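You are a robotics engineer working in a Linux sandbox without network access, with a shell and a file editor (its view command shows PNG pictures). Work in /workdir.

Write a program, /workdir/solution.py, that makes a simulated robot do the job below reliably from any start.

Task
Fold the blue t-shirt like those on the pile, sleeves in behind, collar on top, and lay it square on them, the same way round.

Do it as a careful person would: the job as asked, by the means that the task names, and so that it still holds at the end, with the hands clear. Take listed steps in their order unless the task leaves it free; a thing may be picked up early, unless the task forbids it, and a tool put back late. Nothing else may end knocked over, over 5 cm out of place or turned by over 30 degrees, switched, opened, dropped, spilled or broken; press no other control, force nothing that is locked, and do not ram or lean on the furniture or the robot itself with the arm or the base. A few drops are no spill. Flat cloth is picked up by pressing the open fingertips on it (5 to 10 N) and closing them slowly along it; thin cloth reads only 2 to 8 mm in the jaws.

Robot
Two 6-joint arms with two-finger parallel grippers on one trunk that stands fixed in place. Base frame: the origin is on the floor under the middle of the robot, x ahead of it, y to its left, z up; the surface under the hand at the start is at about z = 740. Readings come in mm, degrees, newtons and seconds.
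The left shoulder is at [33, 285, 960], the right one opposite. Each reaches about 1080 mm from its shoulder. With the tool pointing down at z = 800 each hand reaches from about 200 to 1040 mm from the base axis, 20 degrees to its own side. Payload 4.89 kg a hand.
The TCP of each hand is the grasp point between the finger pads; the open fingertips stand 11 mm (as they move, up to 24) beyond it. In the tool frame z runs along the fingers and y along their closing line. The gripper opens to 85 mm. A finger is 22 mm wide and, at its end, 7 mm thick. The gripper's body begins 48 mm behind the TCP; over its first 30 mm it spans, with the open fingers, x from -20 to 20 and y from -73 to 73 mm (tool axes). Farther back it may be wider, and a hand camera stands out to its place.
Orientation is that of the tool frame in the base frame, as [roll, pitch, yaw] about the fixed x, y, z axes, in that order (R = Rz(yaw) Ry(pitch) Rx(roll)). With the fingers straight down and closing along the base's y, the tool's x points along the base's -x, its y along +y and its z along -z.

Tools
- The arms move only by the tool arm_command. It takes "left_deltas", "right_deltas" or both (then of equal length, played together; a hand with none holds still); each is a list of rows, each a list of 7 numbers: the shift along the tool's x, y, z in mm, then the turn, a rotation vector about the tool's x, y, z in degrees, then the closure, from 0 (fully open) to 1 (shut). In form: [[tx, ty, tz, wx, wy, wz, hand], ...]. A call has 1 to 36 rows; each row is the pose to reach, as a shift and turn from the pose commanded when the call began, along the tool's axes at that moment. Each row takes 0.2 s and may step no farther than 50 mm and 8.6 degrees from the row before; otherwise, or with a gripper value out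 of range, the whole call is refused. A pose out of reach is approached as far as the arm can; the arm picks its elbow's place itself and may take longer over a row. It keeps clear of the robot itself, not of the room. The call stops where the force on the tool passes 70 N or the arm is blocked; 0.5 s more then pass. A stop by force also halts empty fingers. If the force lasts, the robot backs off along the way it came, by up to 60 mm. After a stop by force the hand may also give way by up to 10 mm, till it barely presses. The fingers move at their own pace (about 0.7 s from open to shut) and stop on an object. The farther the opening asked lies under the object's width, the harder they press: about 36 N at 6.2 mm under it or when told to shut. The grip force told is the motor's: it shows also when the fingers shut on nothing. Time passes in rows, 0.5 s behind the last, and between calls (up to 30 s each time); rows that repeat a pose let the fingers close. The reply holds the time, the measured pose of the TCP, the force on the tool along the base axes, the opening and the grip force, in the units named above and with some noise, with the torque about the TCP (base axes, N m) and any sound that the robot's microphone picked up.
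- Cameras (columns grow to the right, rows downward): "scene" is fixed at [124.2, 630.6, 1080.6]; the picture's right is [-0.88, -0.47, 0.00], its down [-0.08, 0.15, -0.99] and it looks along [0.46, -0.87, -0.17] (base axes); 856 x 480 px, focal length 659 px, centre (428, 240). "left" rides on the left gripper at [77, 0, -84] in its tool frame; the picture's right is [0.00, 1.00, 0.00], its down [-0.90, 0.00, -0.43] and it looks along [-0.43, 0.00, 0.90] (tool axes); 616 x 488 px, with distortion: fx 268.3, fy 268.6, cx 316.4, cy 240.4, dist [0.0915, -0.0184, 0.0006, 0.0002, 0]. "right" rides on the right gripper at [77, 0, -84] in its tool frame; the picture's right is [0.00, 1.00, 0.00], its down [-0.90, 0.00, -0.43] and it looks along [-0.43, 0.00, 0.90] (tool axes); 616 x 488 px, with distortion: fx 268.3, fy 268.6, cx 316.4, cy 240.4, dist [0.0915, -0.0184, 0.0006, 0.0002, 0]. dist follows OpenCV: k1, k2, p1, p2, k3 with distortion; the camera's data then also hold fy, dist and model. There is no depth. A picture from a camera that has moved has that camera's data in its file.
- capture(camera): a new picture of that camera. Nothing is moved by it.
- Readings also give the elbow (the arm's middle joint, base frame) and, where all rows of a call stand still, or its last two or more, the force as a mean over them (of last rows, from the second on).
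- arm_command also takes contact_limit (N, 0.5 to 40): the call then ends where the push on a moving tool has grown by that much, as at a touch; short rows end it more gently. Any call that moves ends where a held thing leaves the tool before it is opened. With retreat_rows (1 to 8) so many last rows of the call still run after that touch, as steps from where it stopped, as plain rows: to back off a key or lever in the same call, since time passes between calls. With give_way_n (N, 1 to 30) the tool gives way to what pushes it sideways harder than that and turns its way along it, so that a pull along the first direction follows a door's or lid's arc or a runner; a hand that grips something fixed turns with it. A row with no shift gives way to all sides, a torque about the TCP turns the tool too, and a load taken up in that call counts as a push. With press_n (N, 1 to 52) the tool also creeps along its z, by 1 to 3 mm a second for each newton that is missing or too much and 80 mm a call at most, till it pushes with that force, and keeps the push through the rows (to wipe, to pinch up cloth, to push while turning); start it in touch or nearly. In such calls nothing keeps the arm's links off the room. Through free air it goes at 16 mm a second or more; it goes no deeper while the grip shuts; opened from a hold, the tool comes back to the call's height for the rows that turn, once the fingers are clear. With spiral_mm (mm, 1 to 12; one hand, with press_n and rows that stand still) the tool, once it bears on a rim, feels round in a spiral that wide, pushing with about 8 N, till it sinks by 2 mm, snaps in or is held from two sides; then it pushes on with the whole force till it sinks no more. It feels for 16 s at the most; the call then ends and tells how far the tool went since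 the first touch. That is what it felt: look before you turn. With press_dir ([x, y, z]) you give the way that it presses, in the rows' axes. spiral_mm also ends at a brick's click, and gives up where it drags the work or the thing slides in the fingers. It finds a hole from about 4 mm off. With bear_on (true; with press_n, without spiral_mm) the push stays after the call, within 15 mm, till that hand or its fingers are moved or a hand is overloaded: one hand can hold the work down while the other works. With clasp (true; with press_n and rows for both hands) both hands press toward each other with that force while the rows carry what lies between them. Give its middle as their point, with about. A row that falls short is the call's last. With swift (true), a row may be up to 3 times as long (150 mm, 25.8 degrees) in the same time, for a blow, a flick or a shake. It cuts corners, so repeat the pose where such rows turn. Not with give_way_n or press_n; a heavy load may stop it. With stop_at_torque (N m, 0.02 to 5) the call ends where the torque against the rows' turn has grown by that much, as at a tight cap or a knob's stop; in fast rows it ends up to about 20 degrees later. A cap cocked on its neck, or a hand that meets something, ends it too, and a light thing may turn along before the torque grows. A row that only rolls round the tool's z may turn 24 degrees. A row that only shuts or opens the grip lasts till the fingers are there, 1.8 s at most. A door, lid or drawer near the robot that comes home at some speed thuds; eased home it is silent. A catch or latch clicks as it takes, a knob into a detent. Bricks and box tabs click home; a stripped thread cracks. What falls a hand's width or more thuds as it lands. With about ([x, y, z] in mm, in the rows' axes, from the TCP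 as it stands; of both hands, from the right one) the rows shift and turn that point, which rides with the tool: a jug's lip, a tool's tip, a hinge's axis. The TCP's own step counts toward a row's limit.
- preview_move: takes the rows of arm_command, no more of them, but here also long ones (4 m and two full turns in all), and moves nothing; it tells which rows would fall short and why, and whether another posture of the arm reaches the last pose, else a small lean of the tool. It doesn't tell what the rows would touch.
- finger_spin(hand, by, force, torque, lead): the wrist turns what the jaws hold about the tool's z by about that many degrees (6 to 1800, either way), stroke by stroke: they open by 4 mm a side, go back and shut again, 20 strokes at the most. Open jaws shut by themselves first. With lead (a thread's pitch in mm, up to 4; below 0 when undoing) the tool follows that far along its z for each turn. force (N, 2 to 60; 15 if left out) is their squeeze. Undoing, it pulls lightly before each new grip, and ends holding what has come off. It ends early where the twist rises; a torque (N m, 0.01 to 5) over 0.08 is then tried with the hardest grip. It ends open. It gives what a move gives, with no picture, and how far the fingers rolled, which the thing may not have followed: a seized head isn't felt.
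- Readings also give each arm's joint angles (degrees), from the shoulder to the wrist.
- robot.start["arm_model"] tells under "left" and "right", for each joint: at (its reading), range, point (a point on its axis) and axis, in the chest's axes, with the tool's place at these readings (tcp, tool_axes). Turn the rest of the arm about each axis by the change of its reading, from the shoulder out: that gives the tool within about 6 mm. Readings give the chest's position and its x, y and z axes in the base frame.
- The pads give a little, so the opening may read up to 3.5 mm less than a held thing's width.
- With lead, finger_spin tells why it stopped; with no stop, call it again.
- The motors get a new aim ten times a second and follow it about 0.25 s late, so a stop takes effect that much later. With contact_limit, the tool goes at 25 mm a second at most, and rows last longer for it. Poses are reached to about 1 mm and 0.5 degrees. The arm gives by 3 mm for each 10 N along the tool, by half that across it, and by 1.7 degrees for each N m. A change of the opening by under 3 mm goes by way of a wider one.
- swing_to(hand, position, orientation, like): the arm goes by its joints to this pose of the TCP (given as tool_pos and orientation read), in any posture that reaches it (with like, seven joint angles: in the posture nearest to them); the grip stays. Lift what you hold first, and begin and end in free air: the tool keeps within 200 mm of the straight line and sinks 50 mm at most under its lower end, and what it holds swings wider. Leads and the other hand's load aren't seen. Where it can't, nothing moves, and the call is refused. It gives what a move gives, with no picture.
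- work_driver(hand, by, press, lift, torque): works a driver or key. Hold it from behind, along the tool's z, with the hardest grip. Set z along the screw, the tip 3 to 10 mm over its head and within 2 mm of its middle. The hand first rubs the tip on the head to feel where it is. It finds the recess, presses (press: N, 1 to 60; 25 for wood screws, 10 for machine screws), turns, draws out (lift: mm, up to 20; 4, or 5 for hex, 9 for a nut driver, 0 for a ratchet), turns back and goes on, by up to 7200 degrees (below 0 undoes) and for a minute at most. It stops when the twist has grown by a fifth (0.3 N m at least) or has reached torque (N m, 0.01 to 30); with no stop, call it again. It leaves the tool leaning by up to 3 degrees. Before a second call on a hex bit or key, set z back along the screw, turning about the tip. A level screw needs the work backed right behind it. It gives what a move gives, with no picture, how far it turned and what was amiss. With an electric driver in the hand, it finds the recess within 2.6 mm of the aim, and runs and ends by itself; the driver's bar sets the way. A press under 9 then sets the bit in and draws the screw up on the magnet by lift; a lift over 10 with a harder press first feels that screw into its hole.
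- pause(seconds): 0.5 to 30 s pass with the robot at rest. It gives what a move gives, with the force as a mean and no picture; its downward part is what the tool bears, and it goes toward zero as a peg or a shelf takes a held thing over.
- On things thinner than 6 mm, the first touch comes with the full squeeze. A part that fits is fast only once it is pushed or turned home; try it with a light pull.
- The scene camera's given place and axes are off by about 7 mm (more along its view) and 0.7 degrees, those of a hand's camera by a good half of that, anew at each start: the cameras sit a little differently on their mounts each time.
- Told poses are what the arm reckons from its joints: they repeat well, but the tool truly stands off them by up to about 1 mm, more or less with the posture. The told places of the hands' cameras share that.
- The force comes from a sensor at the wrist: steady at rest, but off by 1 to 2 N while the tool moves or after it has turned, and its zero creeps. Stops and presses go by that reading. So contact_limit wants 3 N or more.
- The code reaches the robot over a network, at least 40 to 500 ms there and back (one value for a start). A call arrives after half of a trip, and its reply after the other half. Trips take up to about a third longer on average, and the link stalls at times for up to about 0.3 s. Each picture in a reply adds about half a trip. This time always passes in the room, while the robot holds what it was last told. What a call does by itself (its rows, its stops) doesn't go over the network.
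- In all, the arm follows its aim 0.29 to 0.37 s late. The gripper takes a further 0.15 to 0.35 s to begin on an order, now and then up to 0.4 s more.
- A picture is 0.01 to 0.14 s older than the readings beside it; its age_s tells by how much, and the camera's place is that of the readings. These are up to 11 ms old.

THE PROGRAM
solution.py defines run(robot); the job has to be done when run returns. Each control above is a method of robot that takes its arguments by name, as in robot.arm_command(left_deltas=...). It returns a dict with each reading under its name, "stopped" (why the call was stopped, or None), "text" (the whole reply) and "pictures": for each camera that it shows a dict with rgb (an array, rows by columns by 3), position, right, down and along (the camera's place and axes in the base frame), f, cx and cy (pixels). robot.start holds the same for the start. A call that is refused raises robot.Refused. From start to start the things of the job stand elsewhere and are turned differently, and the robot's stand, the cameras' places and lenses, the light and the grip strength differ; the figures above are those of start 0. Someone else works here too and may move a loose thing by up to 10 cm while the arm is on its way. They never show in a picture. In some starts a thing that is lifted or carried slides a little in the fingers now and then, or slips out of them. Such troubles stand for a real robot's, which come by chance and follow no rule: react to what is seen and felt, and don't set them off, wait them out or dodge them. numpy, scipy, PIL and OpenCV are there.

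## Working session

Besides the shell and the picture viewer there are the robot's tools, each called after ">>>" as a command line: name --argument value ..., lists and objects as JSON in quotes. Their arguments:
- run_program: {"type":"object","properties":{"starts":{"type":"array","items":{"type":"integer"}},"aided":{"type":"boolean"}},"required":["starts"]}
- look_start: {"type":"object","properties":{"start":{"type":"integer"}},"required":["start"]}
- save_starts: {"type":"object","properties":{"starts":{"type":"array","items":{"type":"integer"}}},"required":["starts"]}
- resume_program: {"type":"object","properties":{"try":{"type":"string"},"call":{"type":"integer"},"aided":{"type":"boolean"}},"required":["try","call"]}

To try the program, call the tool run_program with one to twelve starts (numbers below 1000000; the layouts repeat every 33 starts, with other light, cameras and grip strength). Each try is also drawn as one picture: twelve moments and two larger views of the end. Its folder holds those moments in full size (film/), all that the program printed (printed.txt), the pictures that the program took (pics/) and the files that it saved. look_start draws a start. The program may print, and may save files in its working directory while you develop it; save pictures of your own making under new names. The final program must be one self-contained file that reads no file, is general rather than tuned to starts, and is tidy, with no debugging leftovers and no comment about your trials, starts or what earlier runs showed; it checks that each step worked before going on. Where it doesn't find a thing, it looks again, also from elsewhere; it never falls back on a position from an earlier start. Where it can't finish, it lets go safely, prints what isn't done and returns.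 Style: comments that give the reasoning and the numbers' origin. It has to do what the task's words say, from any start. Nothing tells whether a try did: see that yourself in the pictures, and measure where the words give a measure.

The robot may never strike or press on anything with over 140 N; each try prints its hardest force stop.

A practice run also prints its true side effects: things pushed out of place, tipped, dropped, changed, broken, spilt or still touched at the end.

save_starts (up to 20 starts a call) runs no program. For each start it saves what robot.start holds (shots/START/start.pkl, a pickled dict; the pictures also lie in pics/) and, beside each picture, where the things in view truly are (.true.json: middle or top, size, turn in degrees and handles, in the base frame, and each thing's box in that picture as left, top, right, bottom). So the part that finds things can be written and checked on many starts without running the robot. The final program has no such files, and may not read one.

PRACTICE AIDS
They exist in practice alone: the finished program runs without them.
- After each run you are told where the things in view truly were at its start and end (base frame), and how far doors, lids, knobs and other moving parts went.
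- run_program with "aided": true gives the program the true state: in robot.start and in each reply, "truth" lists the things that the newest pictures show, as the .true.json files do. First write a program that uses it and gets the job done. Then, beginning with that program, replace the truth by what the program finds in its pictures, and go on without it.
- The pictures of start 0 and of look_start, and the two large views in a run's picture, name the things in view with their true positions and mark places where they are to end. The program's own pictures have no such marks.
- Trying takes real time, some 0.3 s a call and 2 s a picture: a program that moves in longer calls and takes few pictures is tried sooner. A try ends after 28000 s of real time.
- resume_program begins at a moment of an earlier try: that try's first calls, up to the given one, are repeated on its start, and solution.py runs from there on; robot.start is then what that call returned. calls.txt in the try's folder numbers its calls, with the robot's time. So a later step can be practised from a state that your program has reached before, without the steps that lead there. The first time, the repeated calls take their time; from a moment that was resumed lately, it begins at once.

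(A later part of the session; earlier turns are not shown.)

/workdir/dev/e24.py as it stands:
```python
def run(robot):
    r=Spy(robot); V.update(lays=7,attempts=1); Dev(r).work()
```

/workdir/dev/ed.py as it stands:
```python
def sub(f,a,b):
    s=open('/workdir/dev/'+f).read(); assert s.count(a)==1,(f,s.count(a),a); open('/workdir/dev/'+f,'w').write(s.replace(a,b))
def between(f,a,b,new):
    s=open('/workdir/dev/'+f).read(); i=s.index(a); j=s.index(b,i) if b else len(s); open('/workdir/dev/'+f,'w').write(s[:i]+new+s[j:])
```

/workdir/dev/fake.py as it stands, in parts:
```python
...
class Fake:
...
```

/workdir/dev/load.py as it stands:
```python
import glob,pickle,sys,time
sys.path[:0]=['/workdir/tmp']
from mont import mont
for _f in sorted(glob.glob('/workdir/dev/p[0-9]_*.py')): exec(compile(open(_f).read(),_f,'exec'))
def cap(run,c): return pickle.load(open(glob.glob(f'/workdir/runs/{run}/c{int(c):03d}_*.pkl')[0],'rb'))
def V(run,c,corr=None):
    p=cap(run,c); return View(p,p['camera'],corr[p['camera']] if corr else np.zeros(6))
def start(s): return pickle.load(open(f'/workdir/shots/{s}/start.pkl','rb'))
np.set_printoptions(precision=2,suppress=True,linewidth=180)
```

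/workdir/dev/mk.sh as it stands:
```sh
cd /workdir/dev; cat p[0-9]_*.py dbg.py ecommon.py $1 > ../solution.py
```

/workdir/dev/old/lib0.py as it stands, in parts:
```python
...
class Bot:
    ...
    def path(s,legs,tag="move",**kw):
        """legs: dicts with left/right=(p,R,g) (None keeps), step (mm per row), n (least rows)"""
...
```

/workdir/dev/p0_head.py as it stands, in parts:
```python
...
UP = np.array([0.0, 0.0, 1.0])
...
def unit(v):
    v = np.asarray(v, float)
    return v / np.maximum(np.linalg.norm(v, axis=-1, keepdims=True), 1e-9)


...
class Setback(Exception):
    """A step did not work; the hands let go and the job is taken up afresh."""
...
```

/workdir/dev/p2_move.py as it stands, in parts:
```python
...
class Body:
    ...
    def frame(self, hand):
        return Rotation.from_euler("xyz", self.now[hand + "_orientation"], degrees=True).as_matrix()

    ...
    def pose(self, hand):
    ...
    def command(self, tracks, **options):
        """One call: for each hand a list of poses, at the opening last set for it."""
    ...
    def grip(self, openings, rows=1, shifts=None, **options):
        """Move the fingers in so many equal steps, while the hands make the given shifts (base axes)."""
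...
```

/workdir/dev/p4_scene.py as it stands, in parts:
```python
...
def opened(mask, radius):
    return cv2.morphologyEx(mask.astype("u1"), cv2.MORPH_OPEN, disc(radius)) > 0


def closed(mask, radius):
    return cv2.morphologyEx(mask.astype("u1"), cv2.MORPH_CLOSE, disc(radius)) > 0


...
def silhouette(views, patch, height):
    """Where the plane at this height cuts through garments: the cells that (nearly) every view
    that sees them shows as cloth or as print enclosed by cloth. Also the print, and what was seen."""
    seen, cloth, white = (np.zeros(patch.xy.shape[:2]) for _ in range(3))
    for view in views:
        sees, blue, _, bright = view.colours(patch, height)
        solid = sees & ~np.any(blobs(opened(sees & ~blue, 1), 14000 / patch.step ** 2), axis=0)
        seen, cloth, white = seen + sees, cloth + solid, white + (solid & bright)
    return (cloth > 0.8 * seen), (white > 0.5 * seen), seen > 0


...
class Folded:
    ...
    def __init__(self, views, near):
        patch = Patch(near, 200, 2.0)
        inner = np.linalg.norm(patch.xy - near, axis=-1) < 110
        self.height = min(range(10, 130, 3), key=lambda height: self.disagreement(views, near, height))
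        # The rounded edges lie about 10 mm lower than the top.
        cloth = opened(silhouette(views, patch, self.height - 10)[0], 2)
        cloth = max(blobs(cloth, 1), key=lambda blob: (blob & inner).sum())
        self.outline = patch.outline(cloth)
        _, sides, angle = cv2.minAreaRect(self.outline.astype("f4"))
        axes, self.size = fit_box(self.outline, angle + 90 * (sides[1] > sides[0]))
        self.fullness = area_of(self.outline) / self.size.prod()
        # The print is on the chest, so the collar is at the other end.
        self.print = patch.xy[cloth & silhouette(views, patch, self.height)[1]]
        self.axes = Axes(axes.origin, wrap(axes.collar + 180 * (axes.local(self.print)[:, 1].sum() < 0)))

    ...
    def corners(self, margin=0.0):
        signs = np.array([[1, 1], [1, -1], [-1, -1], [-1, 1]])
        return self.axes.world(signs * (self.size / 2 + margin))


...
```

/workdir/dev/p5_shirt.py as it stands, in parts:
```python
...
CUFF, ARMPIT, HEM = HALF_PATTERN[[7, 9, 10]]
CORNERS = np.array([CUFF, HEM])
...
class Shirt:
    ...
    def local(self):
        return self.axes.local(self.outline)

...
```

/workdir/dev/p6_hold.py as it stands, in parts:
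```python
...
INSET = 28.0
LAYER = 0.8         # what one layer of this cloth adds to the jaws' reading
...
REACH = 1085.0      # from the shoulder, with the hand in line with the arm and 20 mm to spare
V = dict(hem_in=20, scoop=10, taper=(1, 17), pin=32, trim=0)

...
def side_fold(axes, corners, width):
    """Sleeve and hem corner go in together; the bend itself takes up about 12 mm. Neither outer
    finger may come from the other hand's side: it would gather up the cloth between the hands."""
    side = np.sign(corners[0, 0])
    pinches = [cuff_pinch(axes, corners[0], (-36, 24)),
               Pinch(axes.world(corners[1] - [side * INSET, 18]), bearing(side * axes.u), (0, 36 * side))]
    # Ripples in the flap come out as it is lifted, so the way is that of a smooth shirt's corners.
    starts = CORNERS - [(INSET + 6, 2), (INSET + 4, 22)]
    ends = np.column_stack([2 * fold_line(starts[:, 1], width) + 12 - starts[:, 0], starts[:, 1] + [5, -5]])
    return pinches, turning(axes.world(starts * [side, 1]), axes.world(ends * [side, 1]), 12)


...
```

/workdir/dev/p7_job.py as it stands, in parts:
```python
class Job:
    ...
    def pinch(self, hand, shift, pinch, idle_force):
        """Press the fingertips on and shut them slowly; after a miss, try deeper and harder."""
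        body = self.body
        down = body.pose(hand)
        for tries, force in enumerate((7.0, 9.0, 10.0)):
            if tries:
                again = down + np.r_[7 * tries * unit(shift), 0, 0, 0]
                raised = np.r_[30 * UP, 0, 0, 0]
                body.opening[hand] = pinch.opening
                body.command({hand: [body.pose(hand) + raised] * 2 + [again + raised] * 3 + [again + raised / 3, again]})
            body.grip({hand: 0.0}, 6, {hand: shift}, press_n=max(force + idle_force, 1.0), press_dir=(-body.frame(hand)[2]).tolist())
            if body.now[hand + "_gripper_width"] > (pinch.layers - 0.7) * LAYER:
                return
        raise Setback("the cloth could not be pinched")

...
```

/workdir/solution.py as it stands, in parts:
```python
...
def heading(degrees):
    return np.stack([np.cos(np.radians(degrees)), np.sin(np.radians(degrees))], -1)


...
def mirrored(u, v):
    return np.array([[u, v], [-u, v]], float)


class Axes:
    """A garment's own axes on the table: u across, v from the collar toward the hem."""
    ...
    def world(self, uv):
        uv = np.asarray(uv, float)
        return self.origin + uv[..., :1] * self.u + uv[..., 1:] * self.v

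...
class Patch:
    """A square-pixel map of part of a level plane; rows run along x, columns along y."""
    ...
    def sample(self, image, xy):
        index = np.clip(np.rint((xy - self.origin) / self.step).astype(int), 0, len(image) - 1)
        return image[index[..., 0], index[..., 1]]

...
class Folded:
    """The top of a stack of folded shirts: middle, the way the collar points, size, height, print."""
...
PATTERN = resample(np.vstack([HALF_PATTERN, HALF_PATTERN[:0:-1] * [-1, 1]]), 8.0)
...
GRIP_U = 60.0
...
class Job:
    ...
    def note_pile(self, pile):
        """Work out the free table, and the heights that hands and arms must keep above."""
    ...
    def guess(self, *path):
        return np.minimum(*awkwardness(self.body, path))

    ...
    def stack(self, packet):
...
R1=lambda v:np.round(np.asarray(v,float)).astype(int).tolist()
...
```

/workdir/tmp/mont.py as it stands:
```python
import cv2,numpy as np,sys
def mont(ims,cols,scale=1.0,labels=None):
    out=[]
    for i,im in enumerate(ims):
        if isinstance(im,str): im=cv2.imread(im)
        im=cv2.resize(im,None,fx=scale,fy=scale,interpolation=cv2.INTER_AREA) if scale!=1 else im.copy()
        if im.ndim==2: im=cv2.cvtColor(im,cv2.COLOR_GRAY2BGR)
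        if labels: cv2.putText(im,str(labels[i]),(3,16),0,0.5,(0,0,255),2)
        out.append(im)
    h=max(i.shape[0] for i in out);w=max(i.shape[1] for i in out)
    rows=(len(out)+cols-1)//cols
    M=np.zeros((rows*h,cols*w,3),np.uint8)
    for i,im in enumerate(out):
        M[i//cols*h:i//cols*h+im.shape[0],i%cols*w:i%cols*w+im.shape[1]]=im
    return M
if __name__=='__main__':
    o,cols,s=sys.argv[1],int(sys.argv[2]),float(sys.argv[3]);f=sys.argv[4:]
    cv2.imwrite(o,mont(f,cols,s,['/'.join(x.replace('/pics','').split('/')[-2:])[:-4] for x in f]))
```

```bash
cd /workdir/tmp; cat sum.py lays.py tops.py seq.py; ls -d /workdir/*/ ; ls /workdir/runs 2>/dev/null | tail -15
```

```text
"""sum.py run: one line per start"""
import sys,glob,re
for f in sorted(glob.glob(f'/workdir/runs/{sys.argv[1]}_start*/log.txt')):
    L=[l.strip() for l in open(f)]; out=[f.split('start')[1].split('/')[0]]; n=0
    for l in L:
        if l.startswith('#V'): out.append(l[1:].replace(' ','_'))
        if l.startswith('#shirt'):
            m=re.search(r'spread (\S+) misfit (\S+) flaw (\S+)() (\w).* L (.*) W (.*)',l); n+=1
            if m[2]!='0.0':
                if n>2: out.append(f'{m[1][1:] if m[1][0]=="0" else m[1]}/{m[3]}{"U" if m[5]=="T" else "D"}')
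            elif float(m[1])<.62:
                W=eval(m[7]); out.append(('W'+' '.join(f'{-a}:{b}' for a,b in W)) if len(W)>3 else 'L'+m[6].replace(' ',''))
        if l.startswith('#width'): out.append('g'+l[8:-1].replace(' ','')) if any(o[0]=='W' for o in out) else 0
        if l.startswith('#final'): out.append(l.split("top_z")[-1][2:-3] if 'top_z' in l else l[6:])
        if l.startswith(('#why','#!')): out.append(l[:70])
        if l.startswith('#corners'): out.append(l[8:].replace(' ',''))
    out.append('retries %d'%(sum('press_n' in l for l in L)-2*sum(l.startswith('#width') for l in L)))
    print(*out)
"""lays.py run: ways, grips, taut and outcome of each lay"""
import sys,glob,re
for f in sorted(glob.glob(f'/workdir/runs/{sys.argv[1]}*/log.txt')):
    out=[f.split('start')[1].split('/')[0]]; on=False
    for l in open(f):
        if l.startswith('#spot'): out.append('@'+l.split()[3][:-2])
        if l.startswith('#hold'): on='lay_by' in l; on and re.search('[1-9]',l.split()[4]) and out.append(l.split()[4])
        if on and l.startswith('#taut') and 'True' in l: out.append('t'+l.split()[2])
        if l.startswith('#lay'): out.append(l[5:-1].replace(' ','_'))
        if on and l.startswith('#wr'): out.append('w%.0f'%float(l[4:]))
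        if on and l.startswith('#shirt'): m=re.search(r'spread (\S+) .*flaw (\S+) (\w)',l); out.append('%.0f/%s%s |'%(100*float(m[1]),m[2],'U'*(m[3]=='T'))); on=False
    print(*out)
"""tops.py run: true top heights after flat, folds and stack"""
import sys,glob,re
for f in sorted(glob.glob(f'/workdir/runs/{sys.argv[1]}*/log.txt')):
    L=open(f).read().split('\n'); z=None; out=[]; V=''
    for l in L:
        m=re.search(r"capture .*'top_z': ([\d.]+)",l)
        if m: z=float(m[1])
        if l.startswith('#V'): V=l[2:]
        if l.startswith('#shirt'):
            m=re.search(r' L (.*) W (.*)',l); out.append((int(z-740),eval(m[1])[1],[b-a for a,b in eval(m[2])]))
        if l.startswith('#final'): print(f.split('/')[3],V,'flat',out[-4][0],'strip',out[-2],'packet',out[-1],'final',int(z-802),re.search(r'ang \S+ (\[.*?\]) h (\d+)',l).groups())
"""seq.py out px cols picks run_startN...: the looks of runs in the shirt's own axes (picks: python slice/indices or f for the final view)"""
exec(open('/workdir/dev/load.py').read())
import json,os
px,cols=int(sys.argv[2]),int(sys.argv[3]); picks=sys.argv[4].split(',')
class Q:
    def __init__(s,A,c,half): t=np.linspace(-half,half,px); s.c,s.half=np.array(c),half; s.xy=A.world(np.stack(np.meshgrid(-t+c[0],t+c[1]),-1))
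    def px(s,uv): return np.rint(((np.array(uv)-s.c)*[-1,1]/s.half+1)/2*(px-1)).astype('i4')
ims=[];L=[]
for r in sys.argv[5:]:
    d=f'/workdir/runs/{r}/'; corr=pickle.load(open(d+'corr.pk','rb')); S=sorted(glob.glob(d+'s[0-9]*.pk')); n=int(r.split('start')[1]); tag=''.join(l[2:].strip() for l in open(d+'log.txt') if l.startswith('#V'))
    for k in picks:
        try:
            if k=='s':
                im=pickle.load(open(sorted(glob.glob(d+'c*scene.pkl'))[-1],'rb')); v=View(im,'scene'); t=max([t for f in glob.glob(f'/workdir/shots/{n%33}/pics/*.true.json') for t in json.load(open(f))['things'] if t['name'].startswith('folded')],key=lambda t:t['centre'][2]); u,w=v.pixels(np.array(t['centre'],float)); h=int(170*659/np.linalg.norm(v.position-t['centre'])); im=cv2.resize(cv2.getRectSubPix(v.rgb,(2*h,2*h),(float(u),float(w))),(px,px))
            elif k[0]=='f':
                t=max([t for f in glob.glob(f'/workdir/shots/{n%33}/pics/*.true.json') for t in json.load(open(f))['things'] if t['name'].startswith('folded')],key=lambda t:t['centre'][2])
                c=int(sorted(glob.glob(d+'c*t.pkl'))[-4+int(k[1:] or 0)].split('/')[-1][1:4]); q=Q(Axes(t['centre'][:2],t['yaw']+90),(0,0),170); im=V(r,c,corr).from_above(q,80)[0].copy()
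                for g,col in((0,(255,0,0)),(15,(255,255,0))): cv2.polylines(im,[q.px(np.array([(1,1),(1,-1),(-1,-1),(-1,1)])*[94.5+g,114.5+g])],True,col,1)
            else:
                f=S[int(k)]; s=pickle.load(open(f,'rb')); c=int(f.split('/')[-1][1:4]); A=Axes(s['origin'],s['collar']); l=A.local(s['outline']); q=Q(A,(l.min(0)+l.max(0))/2,max(np.ptp(l,axis=0).max()/2+20,170)); im=V(r,c-1,corr).from_above(q,6)[0].copy()
                for u in(-92,0,92):
                    for v in range(0,420,15): cv2.circle(im,tuple(q.px((u,v))),0,(255,0,0))
                for v in(0,222,405):
                    for u in range(-150,150,15): cv2.circle(im,tuple(q.px((u,v))),0,(255,0,0))
            g=np.percentile(im[...,2],90); im=(np.clip(im/g,0,1.05)**2*228).astype('u1')
        except IndexError: im=np.zeros((px,px,3),'u1')
        ims.append(im[...,::-1].copy()); L.append(f'{n} {tag}' if k==picks[0] else '')
cv2.imwrite(sys.argv[1],mont(ims,cols,1,L))
/workdir/dev/
/workdir/pics/
/workdir/runs/
/workdir/shots/
/workdir/start0/
/workdir/tmp/
030_start350
030_start355
030_start356
031_start364
031_start365
031_start368
031_start370
031_start372
031_start373
031_start376
031_start378
031_start381
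031_start385
031_start387
031_start394
```

```bash
cd /workdir/dev; mkdir -p old31; cp p*.py old31/; grep -n -A12 "^def side_fold" old27/p6_hold.py old30/p6_hold.py; cat ../tmp/dry2.py; cat fake.py; cat ../tmp/maps.py
```

```text
old27/p6_hold.py:181:def side_fold(body, axes, corners, width):
old27/p6_hold.py-182-    """Sleeve and hem corner go in together; the bend itself takes up about 12 mm. Neither outer
old27/p6_hold.py-183-    finger may come from the other hand's side: it would gather up the cloth between the hands."""
old27/p6_hold.py-184-    side = np.sign(corners[0, 0])
old27/p6_hold.py-185-    pinches = [cuff_pinch(body, axes, corners[0])[0],
old27/p6_hold.py-186-               Pinch(axes.world(corners[1] - [side * INSET, 18]), bearing(side * axes.u), (0, 96 * side))]
old27/p6_hold.py-187-    starts = np.array([pinch.point for pinch in pinches])
old27/p6_hold.py-188-    u, v = axes.local(starts).T
old27/p6_hold.py-189-    ends = np.column_stack([side * (2 * fold_line(v, width) + 12) - u, v + [5, -5]])
old27/p6_hold.py-190-    return pinches, turning(starts, axes.world(ends), 12)
old27/p6_hold.py-191-
old27/p6_hold.py-192-
old27/p6_hold.py-193-def hem_fold(axes, hem_points, length):
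--
old30/p6_hold.py:193:def side_fold(axes, corners, width):
old30/p6_hold.py-194-    """Sleeve and hem corner go in together; the bend itself takes up about 12 mm. Neither outer
old30/p6_hold.py-195-    finger may come from the other hand's side: it would gather up the cloth between the hands."""
old30/p6_hold.py-196-    side = np.sign(corners[0, 0])
old30/p6_hold.py-197-    pinches = [cuff_pinch(axes, corners[0], (-36, 24)),
old30/p6_hold.py-198-               Pinch(axes.world(corners[1] - [side * INSET, 18]), bearing(side * axes.u), (0, 36 * side))]
old30/p6_hold.py-199-    starts = np.array([pinch.point for pinch in pinches])
old30/p6_hold.py-200-    u, v = axes.local(starts).T
old30/p6_hold.py-201-    ends = np.column_stack([side * (2 * fold_line(v, width) + 12) - u, v + [5, -5]])
old30/p6_hold.py-202-    return pinches, turning(starts, axes.world(ends), 12)
old30/p6_hold.py-203-
old30/p6_hold.py-204-
old30/p6_hold.py-205-def near_side(axes):
"""dry2.py layouts...: plan the whole job with made-up outlines"""
import sys,os; sys.path[:0]=['/workdir','/workdir/dev']
import solution as S,fake,numpy as np,pickle,time,traceback
from solution import *
def clip(o,lo,hi): return resample(np.clip(o,lo,hi),4)
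d='/workdir/runs/022_start0/'; import glob
_s=pickle.load(open(sorted(glob.glob(d+'s[0-9]*.pk'))[1],'rb')); _p=np.array(pickle.load(open(sorted(glob.glob(d+'h*.pk'))[0],'rb'))['pts'][1][1])[:,:2]; _a=bearing(_p[0]-_p[1])+90; O1=Axes(_p.mean(0),_s['collar']+wrap(_a-_s['collar'],180)).local(_s['outline'])
os.makedirs(f'/tmp/dry{os.getpid()}'); os.chdir(f'/tmp/dry{os.getpid()}')
for n in map(int,sys.argv[1:]):
    if os.path.exists('log.txt'): os.remove('log.txt')
    rng=np.random.default_rng([n,int(os.environ.get('SEED',0))]); M=pickle.load(open(f'/workdir/tmp/maps/{n}.pkl','rb')); W={'o':M['heap'],'stage':0}
    def survey(s):
        s.map=Patch(M['c'],800,4.); s.top=M['top']; p=Folded.__new__(Folded); vars(p).update(M['pile']); p.axes=Axes(*p.axes); s.note_pile(p); s.shirt_near=W['o'].mean(0)
    def put_down(s,hold,*a,**k):
        PD(s,hold,*a,**k); mid=np.mean([s.body.tip(h)[:2] for h in HANDS],0); names=[f.name for f in traceback.extract_stack()]
        if 'lay_by_side' in names:
            sh=Shirt(W['o'],False); W['up']=W.get('up',False)!=(np.sign(sh.axes.local(W['down'])[0])!=np.sign(s.spot.local(mid)[0]))
        if 'open_out' in names:
            W['o']=Axes(mid-25*hold.forward,bearing(hold.forward)).world(O1)
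        elif 'lay_by_hem' in names or 'lay_by_side' in names: e=rng.normal(size=3)*[8,9,4]*('SEED' in os.environ); W['a']=Axes(Axes(s.spot.world(e[:2]+[0,216]),s.spot.collar+e[2]).world((0,-216)),s.spot.collar+e[2]); W['l']=resample(PATTERN,4); W['o']=W['a'].world(W['l'])
        elif 'turn_over' in names:
            f=W['a'].local(W['a'].origin+hold.forward)
            e=fold_line(W['l'][:,1],184); z=0*e; W['l']=clip(W['l'],np.c_[-e if f[0]>.7 else z-999,z-9],np.c_[e if f[0]<-.7 else z+999,z+(222 if f[1]<-.7 else 999)]); W['o']=W['a'].world(W['l'])
    if 'PD' not in globals(): PD=Job.put_down; TK=Job.take
    def take(s,hold): TK(s,hold); W['down']=np.mean([s.body.tip(h)[:2] for h in HANDS],0)
    Job.take=take
    Job.survey=survey; Job.put_down=put_down; Job.pictures=lambda s:[0]
    def see(s,near,d=560,h=4):
        if not s.view(near,d): print('  !! no view')
        return W['o'],W.get('up',False)
    Job.see_shirt=see; Job.see_pile=lambda s:s.pile; Job.check_unmoved=lambda *a:None
    Shirt.wrinkles=lambda s,v:9.; Dev.faults=lambda s:[]
    if 'DN' not in globals(): DN=Job.draw_near
    def dn(s,sh,way): W['a']=Axes(W['a'].world((near_side(sh.axes)*way,0)),W['a'].collar); W['o']=W['a'].world(W['l']); LOG('#hold draw d%d'%way); return DN(s,sh,way)
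    Job.draw_near=dn
    t=time.time()
    try: S.run(fake.Fake(n,vars(S)))
    except Exception as e: print('  EXC',traceback.format_exc()[-400:] if not isinstance(e,Setback) else e)
    L=open('log.txt').read().split('\n')
    print(n,'%.0fs'%(time.time()-t),*[l[6:] for l in L if l.startswith('#spot')],*[l.split()[2] for l in L if l.startswith('#hold')],[w for l in L for w in l.split() if w.startswith('t=')][-1])
    [print('   ',l[:230]) for l in [l for l in L if l.startswith('#why')][:2]]
os.system(f'rm -rf /tmp/dry{os.getpid()}')
"""kinematics-only stand-in for the robot, to catch exceptions and refused rows offline"""
import pickle,json,glob,numpy as np
from scipy.spatial.transform import Rotation as Ro
class Fake:
    class Refused(Exception): pass
    def __init__(s,n,ns):
        s.start=pickle.load(open(f'/workdir/shots/{n}/start.pkl','rb'))
        s.start['truth']=[t for f in glob.glob(f'/workdir/shots/{n}/pics/*.true.json') for t in json.load(open(f))['things']]
        s.st=dict(s.start); s.st['text']=''; s.ns=ns
        s.arms={h:ns['Arm'](dict(s.start['arm_model'][h],chest=np.array(s.start['chest position']))) for h in('left','right')}
    def arm_command(s,**k):
        st=dict(s.st); B={}
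        for h in('left','right'):
            rows=k.get(h+'_deltas')
            p=np.array(st[h+'_tool_pos']);R=Ro.from_euler('xyz',st[h+'_orientation'],degrees=True)
            if not rows:
                M=R.as_matrix(); B[h]=[s.arms[h].posture(p+24*M[:,2],M[None])[3]]*36; continue
            assert len(rows)<=36; prev=np.zeros(7); B[h]=[]; n=len(rows)
            for r in np.array(rows):
                if np.linalg.norm(r[:3]-prev[:3])>(150 if k.get('swift') else 50) or (Ro.from_rotvec(prev[3:6],degrees=True).inv()*Ro.from_rotvec(r[3:6],degrees=True)).magnitude()>np.radians(8.6): raise s.Refused(str((prev,r)))
                prev=r; M=(R*Ro.from_rotvec(r[3:6],degrees=True)).as_matrix(); q=p+R.apply(r[:3])
                sp,spin,bend,balls=s.arms[h].posture(q+24*M[:,2],M[None]); B[h].append(balls)
                if sp[0]<0 or abs(spin[0])>175: print('  !!',h,'spare',sp.round(),'spin',spin.round(),q.round())
            st[h+'_tool_pos']=q.round(1).tolist(); st[h+'_orientation']=Ro.from_matrix(M).as_euler('xyz',degrees=True).tolist(); st[h+'_gripper_width']=max(85*(1-r[6]),7.0)
            e=balls[0,15]-s.arms[h].base; st[h+'_joint angles']=[-s.arms[h].side*np.degrees(np.arctan2(e[1],e[0])),0,0,0,0,0,spin[0]]
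        G=[s.ns['gaps_between'](a,b)[0,0] for a,b in zip(B['left'],B['right'])]; g=min(G)
        if g<0:
            import traceback; i=int(np.argmin(G)); RR=s.ns['Arm'].RADII; D=np.linalg.norm(B['left'][i][0][:,None]-B['right'][i][0],axis=-1)-RR[:,None]-RR
            print('  !! gap',round(g),'row',i,'of',n,'balls',np.unravel_index(D.argmin(),D.shape),[f.name+(':'+f.line[-12:] if f.name=='take' else '') for f in traceback.extract_stack()[2:-4]])
        st['time_s']+=.6+.2*n; s.st=st; return st
    def pause(s,**k): return s.st
    def capture(s,camera): return s.st
"""maps.py layouts...: draw table, pile, heap"""
import sys,os; sys.path[:0]=['/workdir','/workdir/dev','/workdir/tmp']
import solution as S,numpy as np,pickle
from solution import *
from mont import mont
ims=[];L=[]; k=4.
for n in map(int,sys.argv[1:]):
    M=pickle.load(open(f'/workdir/tmp/maps/{n}.pkl','rb')); mp=Patch(M['c'],800,4.); p=Folded.__new__(Folded); vars(p).update(M['pile']); p.axes=Axes(*p.axes)
    xy=np.stack(np.meshgrid(np.arange(1300,0,-k),np.arange(900,-900,-k),indexing='ij'),-1); px=lambda q:np.rint(np.stack([(900-q[...,1])/k,(1300-q[...,0])/k],-1)).astype('i4')
    im=np.dstack([mp.sample(M['top'],xy)*150+50]*3).astype('u1').copy()
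    cv2.polylines(im,[px(p.corners())],True,(255,0,0),2); cv2.line(im,px(p.axes.origin),px(p.axes.world((0,-115))),(255,0,0),2)
    cv2.polylines(im,[px(M['heap'])],True,(0,140,0),1)
    for y in(420,-420):
        for r in(10,1060): cv2.circle(im,px(np.array([60,y])),int(r//k),(0,200,200) if y>0 else (200,0,200),1)
    ims.append(im);L.append(str(n))
cv2.imwrite('/workdir/tmp/a.png',mont(ims,3,1,L))
```

```bash
cd /workdir/tmp; python3 sum.py 031; python3 lays.py 031; python3 lays.py 030
```

```text
364 .975/34D .997/32D 1.001/16D W89:93 90:97 89:98 80:93 69:82 g4.0,3.2 L[221,224,219] g6.7,6.4 #! faults []  844 [[79,-51],[-78,-34],[25,-28],[-33,-26]][-7,-111] retries 0
365 .953/39D .911/42D .911/47D .945/44U .847/83U .813/98U #! the shirt will not lie flat retries 3
368 1.017/12D W94:95 93:96 90:95 85:94 71:88 g4.8,3.2 L[220,222,220] g7.2,8.0 #! faults []  841 [[64,-45],[-62,-40],[31,-32],[-21,-28]][-2,-112] retries 0
370 .790/90D .984/24U .925/41D .998/23U .944/27D .880/69D #! the shirt will not lie flat retries 0
372 .987/20D W95:76 94:80 91:84 88:85 69:80 g2.7,2.7 L[227,226,220] g8.2,8.5 #! faults ['it is not smooth and square', 'it does not lie face up, th  839 [[72,-56],[-47,-59],[-7,-34],[-36,-45]][-18,-113] retries 0
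373 .883/89D #! the cloth could not be pinched retries 4
376 .997/25D 1.037/13D W98:87 97:96 93:97 91:97 74:87 #! the cloth could not be pinched retries 4
378 1.010/17D 1.011/21D W92:82 90:86 89:88 92:88 89:86 #! the cloth could not be pinched retries 4
381 .999/16D W97:86 96:89 93:90 89:90 79:85 g6.1,4.0 L[220,218,217] g8.0,8.7 #! faults []  841 [[24,-51],[-36,-40],[26,-28],[-40,-4]][4,-112] retries 0
385 .723/77D .805/75D .871/46D 1.008/12D W97:91 96:93 94:93 89:88 81:78 g3.0,3.0 L[214,214,212] g7.6,8.0 #! faults []  840 [[51,-45],[-51,-80],[9,-55],[-23,-19]][-2,-112] retries 1
387 1.004/22D 1.009/17D W89:82 87:81 85:75 82:82 73:82 g2.8,5.6 L[218,217,214] g7.6,7.3 #! faults []  846 [[41,-34],[-25,-48],[47,-11],[-35,-25]][4,-112] retries 0
394 1.013/15D W91:87 91:92 88:95 87:95 82:86 g2.8,5.2 L[214,216,215] g8.5,8.5 #! faults ['cloth sticks out by over 15 mm']  844 [[41,-47],[-22,-37],[43,-13],[-11,-41]][14,-110] retries 0
364 @280 t320 B w13 98/34 | B w10 100/32 | A w11 100/16 |
365 @327 B w15 95/39 | l12,r36 t330 B w26 91/42 | l24,r24 t312 B w20 91/47 | l-36,r60 t336 A w45 94/44U | l24,r24 t336 A w62 85/83U | l12,r24 t328 A w61 81/98U |
368 @250 r0,l12 B w10 102/12 |
370 @250 r24,l0 t237 B w32 79/90 | A w48 98/24U | B w26 92/41 | A w46 100/23U | B w26 94/27 | r-12,l24 B w28 88/69 |
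372 @260 t321 B w10 99/20 |
373 @260 r36,l60 B w38 88/89 | r24,l0
376 @250 B w10 100/25 | r0,l12 B w8 104/13 |
378 @260 r-72,l-12 B w10 101/17 | r-60,l36 B w8 101/21 |
381 @100 B w9 100/16 |
385 @94 t273 B w30 72/77 | l0,r-12 t333 A w23 80/75 | l12,r0 B w22 87/46 | l0,r-12 A w9 101/12 |
387 @280 t304 B w8 100/22 | t317 B w9 101/17 |
394 @260 t343 B w10 101/15 |
330 @260 t323 B_-8_8 w19 84/49 | A_2_16 w9 101/16 | B_2_0 w8 102/16 | r0,l12 A_-8_16 w8 102/9 | B_2_8 w7 104/13 | r0,l12 A_-8_16 w8 102/12 | B_-8_8 w7 103/14 |
331 @250 B_2_16 w12 98/13 | A_-8_0 w11 99/15 | B_-8_8 w17 99/38 | A_2_8 w15 97/34 | B_-8_8 w16 100/16 | A_2_16 w61 102/12U | B_2_16 w11 103/14 |
333 @260 B_2_16 w12 98/19 | A_2_16 w16 96/18 | B_2_16 w12 99/11 | A_2_16 w12 99/11 | B_-8_8 w10 100/13 | A_2_8 w10 100/14 | B_-8_16 w10 102/13 |
337 @240 r24,l0 t274 B_2_16 w16 86/70 | A_-8_8 w63 95/26U | B_2_0 w23 96/29 | A_-8_16 w65 90/64U | B_2_16 w30 89/48 | A_2_0 w26 88/70 | r-48,l0 B_-8_8 w18 94/56 |
338 @270 r0,l24 t256 B_-8_8 w20 79/86 | A_2_16 w14 97/19 | B_-8_0 w16 99/17 | A_2_16 w12 98/20 | B_2_16 w11 101/17 | A_2_16 w10 100/12 | B_2_16 w9 101/13 |
342 @100 B_2_8 w12 98/30 | A_2_16 w15 98/14 | B_2_0 w11 101/17 | A_2_16 w12 101/15 | B_-8_0 w10 102/14 | A_-8_16 w11 101/15 | B_2_16 w10 102/15 |
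343 @240 t269 B_-8_16 w22 87/71 | A_2_16 w55 98/27U | B_-8_0 w23 96/21 | A_2_8 w13 101/13 | B_2_8 w12 103/15 | A_2_0 w16 100/17 | r0,l12 B_2_0 w10 103/13 |
346 @190
349 @190 B_2_16 w11 100/12 | l36,r0 A_-8_8 w12 100/8 | r0,l36 B_-8_16 w8 103/11 | l12,r0 t319 A_-8_8 w10 100/12 | r0,l36 B_2_8 w8 104/13 | l24,r0 t329 A_-8_8 w8 103/17 | r0,l36 B_-8_0 w8 103/12 |
350 @180 r0,l24 B_-8_8 w9 101/9 | A_2_8 w9 100/10 | r0,l36 B_2_8 w9 101/13 | A_2_8 w10 101/12 | r0,l48 B_-8_8 w11 95/32 | t335 A_2_16 w9 100/21 | r0,l48 B_2_8 w10 98/15 |
355 @190 t319 B_2_16 w23 94/32 | t312 A_-8_8 w25 92/52 | r0,l36 B_-8_8 w9 103/14 | t308 A_-8_8 w13 98/17 | r0,l48 B_2_16 w8 103/12 | t309 A_2_8 w14 97/18 | r0,l48 B_2_16 w14 97/23 |
356 @190 B_-8_8 w17 93/35 | l24,r0 t319 A_2_8 w16 95/18 | r0,l24 B_-8_16 w9 102/12 | A_-8_8 w11 101/11 | r0,l24 B_-8_8 w9 101/12 | l12,r0 A_2_0 w9 102/13 | r0,l24 B_2_16 w8 103/18 |
```

```bash
cd /workdir/dev
python3 - <<'E'
exec(open('/workdir/dev/ed.py').read())
sub('p6_hold.py','''    # Ripples in the flap come out as it is lifted, so the way is that of a smooth shirt's corners.
    starts = CORNERS - [(INSET + 6, 2), (INSET + 4, 22)]
''','''    # Ripples in the hem come out as it is lifted, so its way is that of a smooth shirt's corner.
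    starts = np.array([abs(axes.local(pinches[0].point)), HEM - (INSET + 4, 22)])
''')
sub('p6_hold.py','taper=(1, 17)','taper=(1, 13)')
between('p7_job.py','        for tries, force in enumerate((7.0, 9.0, 10.0)):','        raise Setback("the cloth could not be pinched")','''        for tries, force in enumerate((7.0, 9.0, 10.0, 10.0)):
            if tries:
                again = down + tries * np.r_[6 * unit(shift) - 0.7 * UP, 0, 0, 0]
                raised = np.r_[30 * UP, 0, 0, 0]
                body.opening[hand] = pinch.opening
                body.command({hand: [body.pose(hand) + raised] * 2 + [again + raised] * 3 + [again + raised / 3, again]})
            # With the zero too far off no press can be asked for; the fingers' own lengthening then gives 7 N.
            press = dict(press_n=max(force + idle_force, 1.0), press_dir=(-body.frame(hand)[2]).tolist())
            body.grip({hand: 0.0}, 6, {hand: shift}, **(press if force + idle_force > 0 else {}))
            if body.now[hand + "_gripper_width"] > (max(pinch.layers - (tries > 0), min(pinch.layers, 2)) - 0.7) * LAYER:
                return
''')
sub('p4_scene.py','''14000 / patch.step ** 2), axis=0)
''','''14000 / patch.step ** 2), axis=0)
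        solid &= closed(blue, 30 / patch.step)
''')
sub('p4_scene.py','''        cloth = opened(silhouette(views, patch, self.height - 10)[0], 2)
''','''        cloth = opened(silhouette(views, patch, self.height - 10)[0], 2)
''')
E
grep -n "press_n" ../runs/031_start376/log.txt | tail -6 | cut -c1-260; grep -n "press_n" ../runs/031_start378/log.txt | tail -6| cut -c1-260; grep -B3 -A3 "70 N\|passed\|stopped" ../runs/031_start364/log.txt | grep -v capture | cut -c1-330 | head -40; cat load.py
```

```text
115:90 arm_c 6 {'press_n': 7.4, 'press_dir': [-0.005235963831419579, 0.0034906035662377187, 0.9999801999887297]} t=200.8 w=596 |L p 901 80 766 f -3.3 0.3 1.2 g 44.8 |R p 867 -254 765 f 1.6 -1.2 4.5 g 2.5
116:91 arm_c 6 {'press_n': 8.3, 'press_dir': [-0.14262893370551163, 0.0017274845316953003, 0.9897747233927636]} t=202.8 w=611 |L p 881 79 767 f -1.6 1.3 7.9 g 3.2 |R p 867 -253 765 f 0.6 -1.2 5.3 g 2.5
131:103 arm_c 6 {'press_n': 8.3, 'press_dir': [-0.34202014332566866, -0.16963250870253066, 0.9242548531388808]} t=229.0 w=677 |L p 715 161 769 f -2.1 -0.2 1.9 g 44.5 |R p 816 100 767 f -0.3 3.1 7.5 g 2.8
132:104 arm_c 6 {'press_n': 7.8, 'press_dir': [0.5269557954966775, 0.16653319621066603, 0.8334172329345747]} t=230.9 w=689 |L p 708 141 767 f -1.3 2.2 5.4 g 1.5 |R p 816 100 767 f 0.2 2.9 7.2 g 2.8
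134:106 arm_c 6 {'press_n': 9.8, 'press_dir': [0.5269557954966773, 0.16362301258983036, 0.8339934648086227]} t=235.9 w=715 |L p 706 133 767 f 0.6 3.1 6.2 g 1.5 |R p 816 100 767 f -0.6 2.2 6.9 g 2.8
136:108 arm_c 6 {'press_n': 10.8, 'press_dir': [0.5269557954966776, 0.16798752930343688, 0.8331253084566514]} t=240.0 w=744 |L p 703 128 767 f 0.4 4.3 7.9 g 1.5 |R p 816 100 767 f -0.7 2.2 7.5 g 2.8
139:111 arm_c 6 {'press_n': 6.4, 'press_dir': [-0.2130303862749766, -0.00170526535583726, 0.9770440863101317]} t=252.3 w=1215 |L p 888 218 765 f 0.2 0.5 1.1 g 44.6 |R p 909 -86 768 f -1.1 -0.4 5.3 g 2.6
140:112 arm_c 6 {'press_n': 7.0, 'press_dir': [-0.003490651415223732, -1.22514845490862e-16, 0.9999939076577903]} t=254.1 w=1224 |L p 867 221 767 f 3.0 -0.3 6.6 g 2.3 |R p 908 -86 768 f -1.1 0.4 5.3 g 2.6
154:123 arm_c 6 {'press_n': 7.7, 'press_dir': [0.40034903255689497, 0.1701379664633101, 0.9004297443434928]} t=277.1 w=1276 |L p 661 270 768 f 1.3 2.3 -0.3 g 44.6 |R p 790 229 768 f -1.7 1.0 6.4 g 5.6
155:124 arm_c 6 {'press_n': 5.8, 'press_dir': [0.6427876096865393, 0.15926959541041563, 0.7493045340922926]} t=279.0 w=1288 |L p 658 250 766 f 1.8 5.9 6.8 g 1.7 |R p 790 229 768 f -1.4 1.2 6.0 g 5.6
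157:126 arm_c 6 {'press_n': 7.8, 'press_dir': [0.6414496315691577, 0.15950260385038195, 0.750400752614721]} t=282.9 w=1306 |L p 656 242 766 f 1.4 5.9 6.8 g 0.0 |R p 790 229 768 f -2.2 1.0 6.4 g 5.6
159:128 arm_c 6 {'press_n': 8.8, 'press_dir': [0.6401096994849558, 0.16628698924158758, 0.7500721364203904]} t=286.7 w=1324 |L p 655 235 766 f 1.4 6.0 5.9 g 1.7 |R p 790 229 768 f -1.8 0.9 7.2 g 5.6
42 arm_c 6 {'press_n': 7.9, 'press_dir': [-0.0017453283658983088, -0.00174532570761188, 0.9999969538288953]} t=92.7 w=256 |L p 485 22 766 f -0.2 2.7 8.8 g 3.5 |R p 735 45 767 f 1.4 3.0 7.0 g 3.2
#width [3.5, 3.2]
43 arm_c 18  t=97.4 w=280 |L p 298 -154 1240 f 0.9 0.7 0.5 g 3.5 |R p 406 -380 1242 f -0.1 0.5 3.1 g 3.2
44 arm_c 11 {'contact_limit': 3} t=100.1 w=289 |L p 284 -122 1240 f 0.4 -2.7 -0.2 g 3.5 |R p 420 -412 1243 f -1.3 1.7 0.4 g 3.2 stopped in row 10 (right hand): the force on the tool changed by as much as was asked; the commanded pose now lies on the row's line, as far along as 
#taut 250 320 True
45 arm_c 19  t=104.9 w=312 |L p 741 90 771 f -0.1 -1.2 -0.3 g 3.5 |R p 880 -180 773 f -0.8 1.2 0.7 g 3.2
46 arm_c 3  t=106.3 w=317 |L p 755 96 771 f 0.0 -0.5 -0.2 g 30.4 |R p 893 -174 774 f -1.0 -0.4 0.5 g 29.6
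--
86 arm_c 14  t=198.3 w=589 |L p 469 43 853 f -2.7 -1.1 -0.7 g 44.0 |R p 427 -271 854 f 2.5 2.5 -11.5 g 44.0
87 pause 0 {'seconds': 0.5} t=199.4 w=590 |L p 469 43 853 f -2.5 -0.9 -0.6 g 44.0 |R p 428 -271 854 f 2.0 1.6 -11.6 g 44.0
88 arm_c 5  t=201.2 w=593 |L p 470 43 764 f -2.2 -1.2 -0.7 g 44.0 |R p 429 -273 765 f 2.5 1.4 -11.3 g 44.0
89 arm_c 6 {'press_n': 1.0, 'press_dir': [-0.0069812602979615525, 0.0017452858334771918, 0.9999741076557991]} t=203.5 w=604 |L p 471 43 764 f -2.4 -0.7 -0.7 g 44.0 |R p 452 -268 766 f 1.8 0.8 -10.1 g 3.2 stops so far: 1, the hardest at 70 N stopped in row 6 (right hand): the force on the tool passed its limit at 70 N (the readin
90 arm_c 6 {'press_n': 6.4, 'press_dir': [0.0017453283658983088, -0.005235955856592882, 0.9999847691815925]} t=205.6 w=617 |L p 492 46 766 f -4.9 -1.5 5.0 g 3.5 |R p 452 -268 766 f 2.5 1.1 -9.0 g 3.2 stops so far: 1, the hardest at 70 N
#width [3.5, 3.2]
91 arm_c 12  t=208.8 w=638 |L p 576 54 774 f -2.7 -0.4 0.6 g 3.2 |R p 684 -221 776 f 2.5 2.4 -12.0 g 3.2 stops so far: 1, the hardest at 70 N
92 arm_c 3  t=210.2 w=647 |L p 591 56 773 f -2.1 -0.7 -0.2 g 30.4 |R p 699 -218 775 f 1.8 1.9 -12.7 g 30.4 stops so far: 1, the hardest at 70 N
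93 arm_c 4  t=211.8 w=656 |L p 601 58 846 f -2.4 -0.5 -0.6 g 30.4 |R p 708 -216 846 f 2.7 1.7 -13.4 g 30.4 stops so far: 1, the hardest at 70 N
94 arm_c 21  t=217.0 w=660 |L p 702 3 1127 f -1.3 -0.6 0.0 g 30.4 |R p 706 -235 1130 f -0.4 0.4 -5.7 g 30.4 stops so far: 1, the hardest at 70 N
95 arm_c 1  t=219.0 w=661 |L p 703 3 1127 f -1.2 -0.3 -0.4 g 85.1 |R p 706 -235 1130 f -0.1 0.1 -6.1 g 85.1 stops so far: 1, the hardest at 70 N
#shirt 97 [679, -341] 279.2 spread 0.730 misfit 0.0 flaw 160 False L [433, 430, 426] W [[-89, 183], [-90, 244], [-89, 207], [-81, 150], [-70, 157]]
#hold fold_side 1.1 ways r0,l0 [('down', [[761, 77, 740, -81, 0, 0], [896, -189, 740, -81, 0, 0]]), ('laid', [[655, 66, 752, -111, 0, 0], [638, -228, 752, -111, 0, 0]])]
98 arm_c 14  t=223.4 w=666 |L p 762 76 854 f -2.4 -1.2 -1.0 g 44.5 |R p 896 -190 854 f -1.6 -0.3 -1.2 g 44.5 stops so far: 1, the hardest at 70 N
99 pause 0 {'seconds': 0.5} t=224.5 w=667 |L p 762 75 854 f -2.3 -0.8 -1.1 g 44.5 |R p 896 -190 854 f -2.0 -0.5 -0.9 g 44.5 stops so far: 1, the hardest at 70 N
100 arm_c 5  t=226.3 w=670 |L p 762 78 765 f -2.6 -0.9 -0.5 g 44.5 |R p 896 -190 765 f -1.7 0.0 -1.5 g 44.5 stops so far: 1, the hardest at 70 N
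101 arm_c 6 {'press_n': 6.1, 'press_dir': [0.001745328365898309, -0.0017453257076118802, 0.9999969538288952]} t=228.3 w=683 |L p 762 77 765 f -2.7 -0.4 -0.4 g 44.5 |R p 875 -192 765 f 1.1 0.0 5.4 g 2.9 stops so far: 1, the hardest at 70 N
102 arm_c 6 {'press_n': 5.9, 'press_dir': [0.0017453283658983086, 1.2240642527361345e-16, 0.9999984769132875]} t=230.3 w=696 |L p 741 73 766 f -0.1 -0.6 5.9 g 2.4 |R p 874 -193 765 f 0.8 0.2 4.8 g 2.9 stops so far: 1, the hardest at 70 N
#width [2.4, 2.9]
103 arm_c 12  t=233.6 w=715 |L p 653 66 774 f -2.0 -1.3 1.0 g 2.4 |R p 638 -228 774 f -1.5 0.5 0.1 g 2.9 stops so far: 1, the hardest at 70 N
104 arm_c 3  t=235.7 w=730 |L p 638 64 773 f -2.5 -1.6 -0.4 g 30.4 |R p 623 -229 773 f -1.7 -0.5 0.2 g 29.6 stops so far: 1, the hardest at 70 N
105 arm_c 4  t=237.3 w=739 |L p 630 62 846 f -2.8 -0.8 -1.1 g 30.4 |R p 613 -232 846 f -2.5 -0.8 -1.3 g 29.6 stops so far: 1, the hardest at 70 N
106 arm_c 19  t=242.0 w=743 |L p 739 15 1124 f -1.1 -0.2 -0.6 g 30.4 |R p 766 -235 1130 f -0.5 0.8 -6.2 g 29.6 stops so far: 1, the hardest at 70 N
107 arm_c 1  t=243.6 w=744 |L p 739 16 1124 f -1.2 -0.5 -0.4 g 85.1 |R p 766 -235 1130 f -0.4 0.7 -6.8 g 85.1 stops so far: 1, the hardest at 70 N
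#shirt 109 [679, -340] 279.5 spread 0.497 misfit 0.0 flaw 159 False L [437, 432, 428] W [[-89, 93], [-90, 97], [-89, 98], [-80, 93], [-69, 82]]
#hold fold_hem 10.5 ways l0,r0 [('down', [[667, 88, 747, -170, -22, -14], [555, 79, 744, 10, 2, -10]]), ('laid', [[728, -271, 764, -160, 8, -23], [619, -299, 763, 20, 7, 15]])]
110 arm_c 23  t=249.7 w=748 |L p 681 79 888 f -3.3 -1.8 -0.3 g 44.5 |R p 577 39 891 f 0.6 0.6 -5.7 g 44.5 stops so far: 1, the hardest at 70 N
111 arm_c 4  t=251.3 w=749 |L p 674 94 855 f -3.1 -1.7 -1.2 g 44.5 |R p 549 82 855 f 1.3 1.0 -6.1 g 44.5 stops so far: 1, the hardest at 70 N
112 pause 0 {'seconds': 0.5} t=252.4 w=750 |L p 674 93 855 f -3.0 -1.6 -1.3 g 44.5 |R p 549 82 855 f 1.0 1.3 -5.9 g 44.5 stops so far: 1, the hardest at 70 N
113 arm_c 5  t=254.2 w=754 |L p 676 93 768 f -3.1 -2.1 -0.6 g 44.5 |R p 555 82 768 f 0.6 0.4 -6.5 g 44.5 stops so far: 1, the hardest at 70 N
114 arm_c 6 {'press_n': 5.7, 'press_dir': [0.40514158677986245, -0.16817824986836435, 0.8986525306995519]} t=256.2 w=765 |L p 680 72 768 f -4.3 1.6 8.3 g 4.0 |R p 555 82 768 f 0.2 1.0 -6.6 g 44.5 stops so far: 1, the hardest at 70 N
115 arm_c 6 {'press_n': 1.0999999999999996, 'press_dir': [0.001745328365898309, 0.17364791318569825, 0.9848062530646053]} t=258.2 w=778 |L p 680 72 768 f -3.8 1.2 8.0 g 4.0 |R p 558 62 766 f 0.1 4.2 3.5 g 3.2 stops so far: 1, the hardest at 70 N
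import glob,pickle,sys,time
sys.path[:0]=['/workdir/tmp']
from mont import mont
for _f in sorted(glob.glob('/workdir/dev/p[0-9]_*.py')): exec(compile(open(_f).read(),_f,'exec'))
def cap(run,c): return pickle.load(open(glob.glob(f'/workdir/runs/{run}/c{int(c):03d}_*.pkl')[0],'rb'))
def V(run,c,corr=None):
    p=cap(run,c); return View(p,p['camera'],corr[p['camera']] if corr else np.zeros(6))
def start(s): return pickle.load(open(f'/workdir/shots/{s}/start.pkl','rb'))
np.set_printoptions(precision=2,suppress=True,linewidth=180)
```

```bash
cd /workdir/runs; grep -h "^89 " 031_start364/log.txt | cut -c200-; grep -n "^ *89" 031_start364/calls.txt | cut -c1-300; for d in 02[5-9]_* 03*; do grep -m1 "stops so far" $d/log.txt | sed "s/^/$d /" | cut -c1-330; done
```

```text
 3.2 stops so far: 1, the hardest at 70 N stopped in row 6 (right hand): the force on the tool passed its limit at 70 N (the readings are from after the stop); the commanded pose is now the me
89:89 203.5 s arm_command
030_start349 87 arm_c 8 {'contact_limit': 3} t=218.2 w=650 |L p 395 -419 1252 f 0.7 -0.8 -1.0 g 2.4 |R p 709 -423 1210 f -0.2 -0.9 -0.1 g 2.4 stops so far: 1 stopped in row 7 (left hand): the arm was blocked (arm near the other arm); the commanded pose is now the measured one
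030_start350 118 arm_c 8 {'contact_limit': 3} t=291.7 w=936 |L p 247 -386 1240 f 0.8 -0.4 1.0 g 2.9 |R p 566 -490 1240 f -0.8 0.0 0.5 g 1.6 stops so far: 1 stopped in row 8 (left hand): the arm was blocked (arm near the other arm); the commanded pose is now the measured one
030_start355 59 arm_c 10 {'contact_limit': 3} t=152.4 w=484 |L p 382 -489 1241 f 0.0 0.1 0.1 g 2.4 |R p 690 -496 1211 f 0.3 0.2 -0.1 g 2.9 stops so far: 1 stopped in row 9 (left hand): the arm was blocked (arm near the other arm); the commanded pose is now the measured one
030_start356 61 arm_c 9 {'contact_limit': 3} t=138.2 w=462 |L p 380 -424 1249 f 0.0 -0.2 0.1 g 2.5 |R p 698 -428 1210 f 0.4 0.0 -0.4 g 2.5 stops so far: 1 stopped in row 8 (left hand): the arm was blocked (arm near the other arm); the commanded pose is now the measured one
031_start364 89 arm_c 6 {'press_n': 1.0, 'press_dir': [-0.0069812602979615525, 0.0017452858334771918, 0.9999741076557991]} t=203.5 w=604 |L p 471 43 764 f -2.4 -0.7 -0.7 g 44.0 |R p 452 -268 766 f 1.8 0.8 -10.1 g 3.2 stops so far: 1, the hardest at 70 N stopped in row 6 (right hand): the force on the tool passed its limit at 70 
031_start387 46 arm_c 4 {'contact_limit': 3} t=110.9 w=350 |L p 182 -310 1236 f 0.7 -1.2 -0.2 g 3.1 |R p 313 -586 1246 f -0.4 1.5 -0.6 g 3.1 stops so far: 1 stopped in row 1 (left hand): the arm was blocked (arm near the other arm); the commanded pose is now the measured one
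```

```bash
cd /workdir/dev; sh mk.sh e24.py; cd ../tmp; cat > spots.py <<'E'
"""spots.py layouts: for each collar direction, best roomy spot by guess; draw"""
import sys,os; sys.path[:0]=['/workdir','/workdir/dev','/workdir/tmp']
import solution as S,fake,numpy as np,pickle,time
from solution import *
from mont import mont
def job(n):
    M=pickle.load(open(f'/workdir/tmp/maps/{n}.pkl','rb')); s=Job(fake.Fake(n,vars(S)))
    s.map=Patch(M['c'],800,4.); s.top=M['top']; p=Folded.__new__(Folded); vars(p).update(M['pile']); p.axes=Axes(*p.axes); s.note_pile(p); s.heap=M['heap']; return s
def draw(s,places,k=3.):
    xy=np.stack(np.meshgrid(np.arange(1300,0,-k),np.arange(700,-800,-k),indexing='ij'),-1); px=lambda q:np.rint(np.stack([(700-q[...,1])/k,(1300-q[...,0])/k],-1)).astype('i4')
    im=np.dstack([s.map.sample(s.top,xy)*150+50]*3).astype('u1').copy(); p=s.pile
    cv2.polylines(im,[px(p.corners())],True,(255,0,0),2); cv2.line(im,px(p.axes.origin),px(p.axes.world((0,-115))),(255,0,0),2)
    for y in(420,-420):
        for r in(10,1060): cv2.circle(im,px(np.array([60,y])),int(r//k),(0,200,200) if y>0 else (200,0,200),1)
    for a,c in zip(places,[(0,0,255),(0,130,0),(0,0,0),(255,120,0)]*9): cv2.polylines(im,[px(a.world(PATTERN))],True,c,1)
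    return im
if __name__=='__main__':
  ims=[]
  for n in map(int,sys.argv[1:]):
    s=job(n); length=s.pile.size[1]
    cells=s.map.xy[::3,::3][s.room[::3,::3]>150]; res=[]
    for c in range(0,360,10):
        ax=Axes(Axes(cells[:,None],c).world(-PATTERN.mean(0)),c)
        room=s.map.sample(s.room,ax.world(PATTERN[::3])).min(-1)
        sw=[s.map.sample(s.room,ax.world(PATTERN[::3]-50*heading(16)*[t,1])).min(-1) for t in(1,-1)]
        sides=[ax.world((CORNERS-[(50,20),(20,5)])*[side,1]) for side in(1,-1)]
        g=sum(s.guess((p,0)) for p in sides)+s.guess(*[(ax.world(mirrored(GRIP_U,v)),0) for v in(HEM[1]+30,80)])+s.guess((ax.world(mirrored(GRIP_U,length)),0),(s.pile.axes.world(mirrored(-GRIP_U,length)),0))
        for t,w in zip((1,-1),sw):
            gg=np.where((room>15)&(w>-5),g+s.guess((ax.world((CORNERS*[-1,1]-[70,100])*[t,1]),420)),1e9); k=gg.argmin(); res.append((gg[k],c,t,ax.origin[k,0],room[k],w[k]))
    res.sort(key=lambda r:r[0]); print(n,[(round(r[0]),r[1],r[2],R1(r[3])) for r in res[:10]])
    ims.append(draw(s,[Axes(r[3],r[1]) for r in res[:4]]))
  cv2.imwrite('a.png',mont(ims,3,1,sys.argv[1:]))
E
rm -f a.png; python3 spots.py 2 7 10; grep -h "#spot" ../runs/031_start{365,370,373}/log.txt ../runs/030_start{337,343}/log.txt
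```

```text
2 [(89, 100, -1, [903, 340]), (92, 110, -1, [842, 342]), (100, 260, 1, [903, -388]), (107, 320, 1, [1083, -1]), (108, 30, -1, [1057, -161]), (120, 270, 1, [965, -331]), (120, 90, -1, [965, 332]), (126, 250, 1, [842, -426]), (136, 40, -1, [1059, -82]), (143, 310, 1, [1044, -412])]
7 [(3, 240, 1, [616, -204]), (4, 230, 1, [596, -206]), (5, 240, -1, [592, -192]), (7, 330, 1, [936, -124]), (10, 130, -1, [632, 187]), (11, 220, 1, [594, -203]), (11, 320, 1, [927, -131]), (12, 340, 1, [1036, -6]), (13, 120, -1, [700, 257]), (14, 140, -1, [606, 172])]
10 [(25, 30, -1, [1059, 46]), (33, 260, 1, [870, -241]), (33, 40, -1, [1026, 65]), (41, 250, 1, [821, -231]), (43, 240, 1, [751, -263]), (64, 90, -1, [931, 382]), (64, 340, 1, [1123, -125]), (64, 350, 1, [1157, -53]), (68, 270, 1, [931, -232]), (72, 80, -1, [969, 307])]
#spot [1014, -2] 327.0 cpu 134.7
#spot [671, -274] 250.0 cpu 47.6
#spot [765, -257] 260.0 cpu 134.5
#spot [626, -199] 240.0 cpu 57.5
#spot [537, -324] 240.0 cpu 4.8
```

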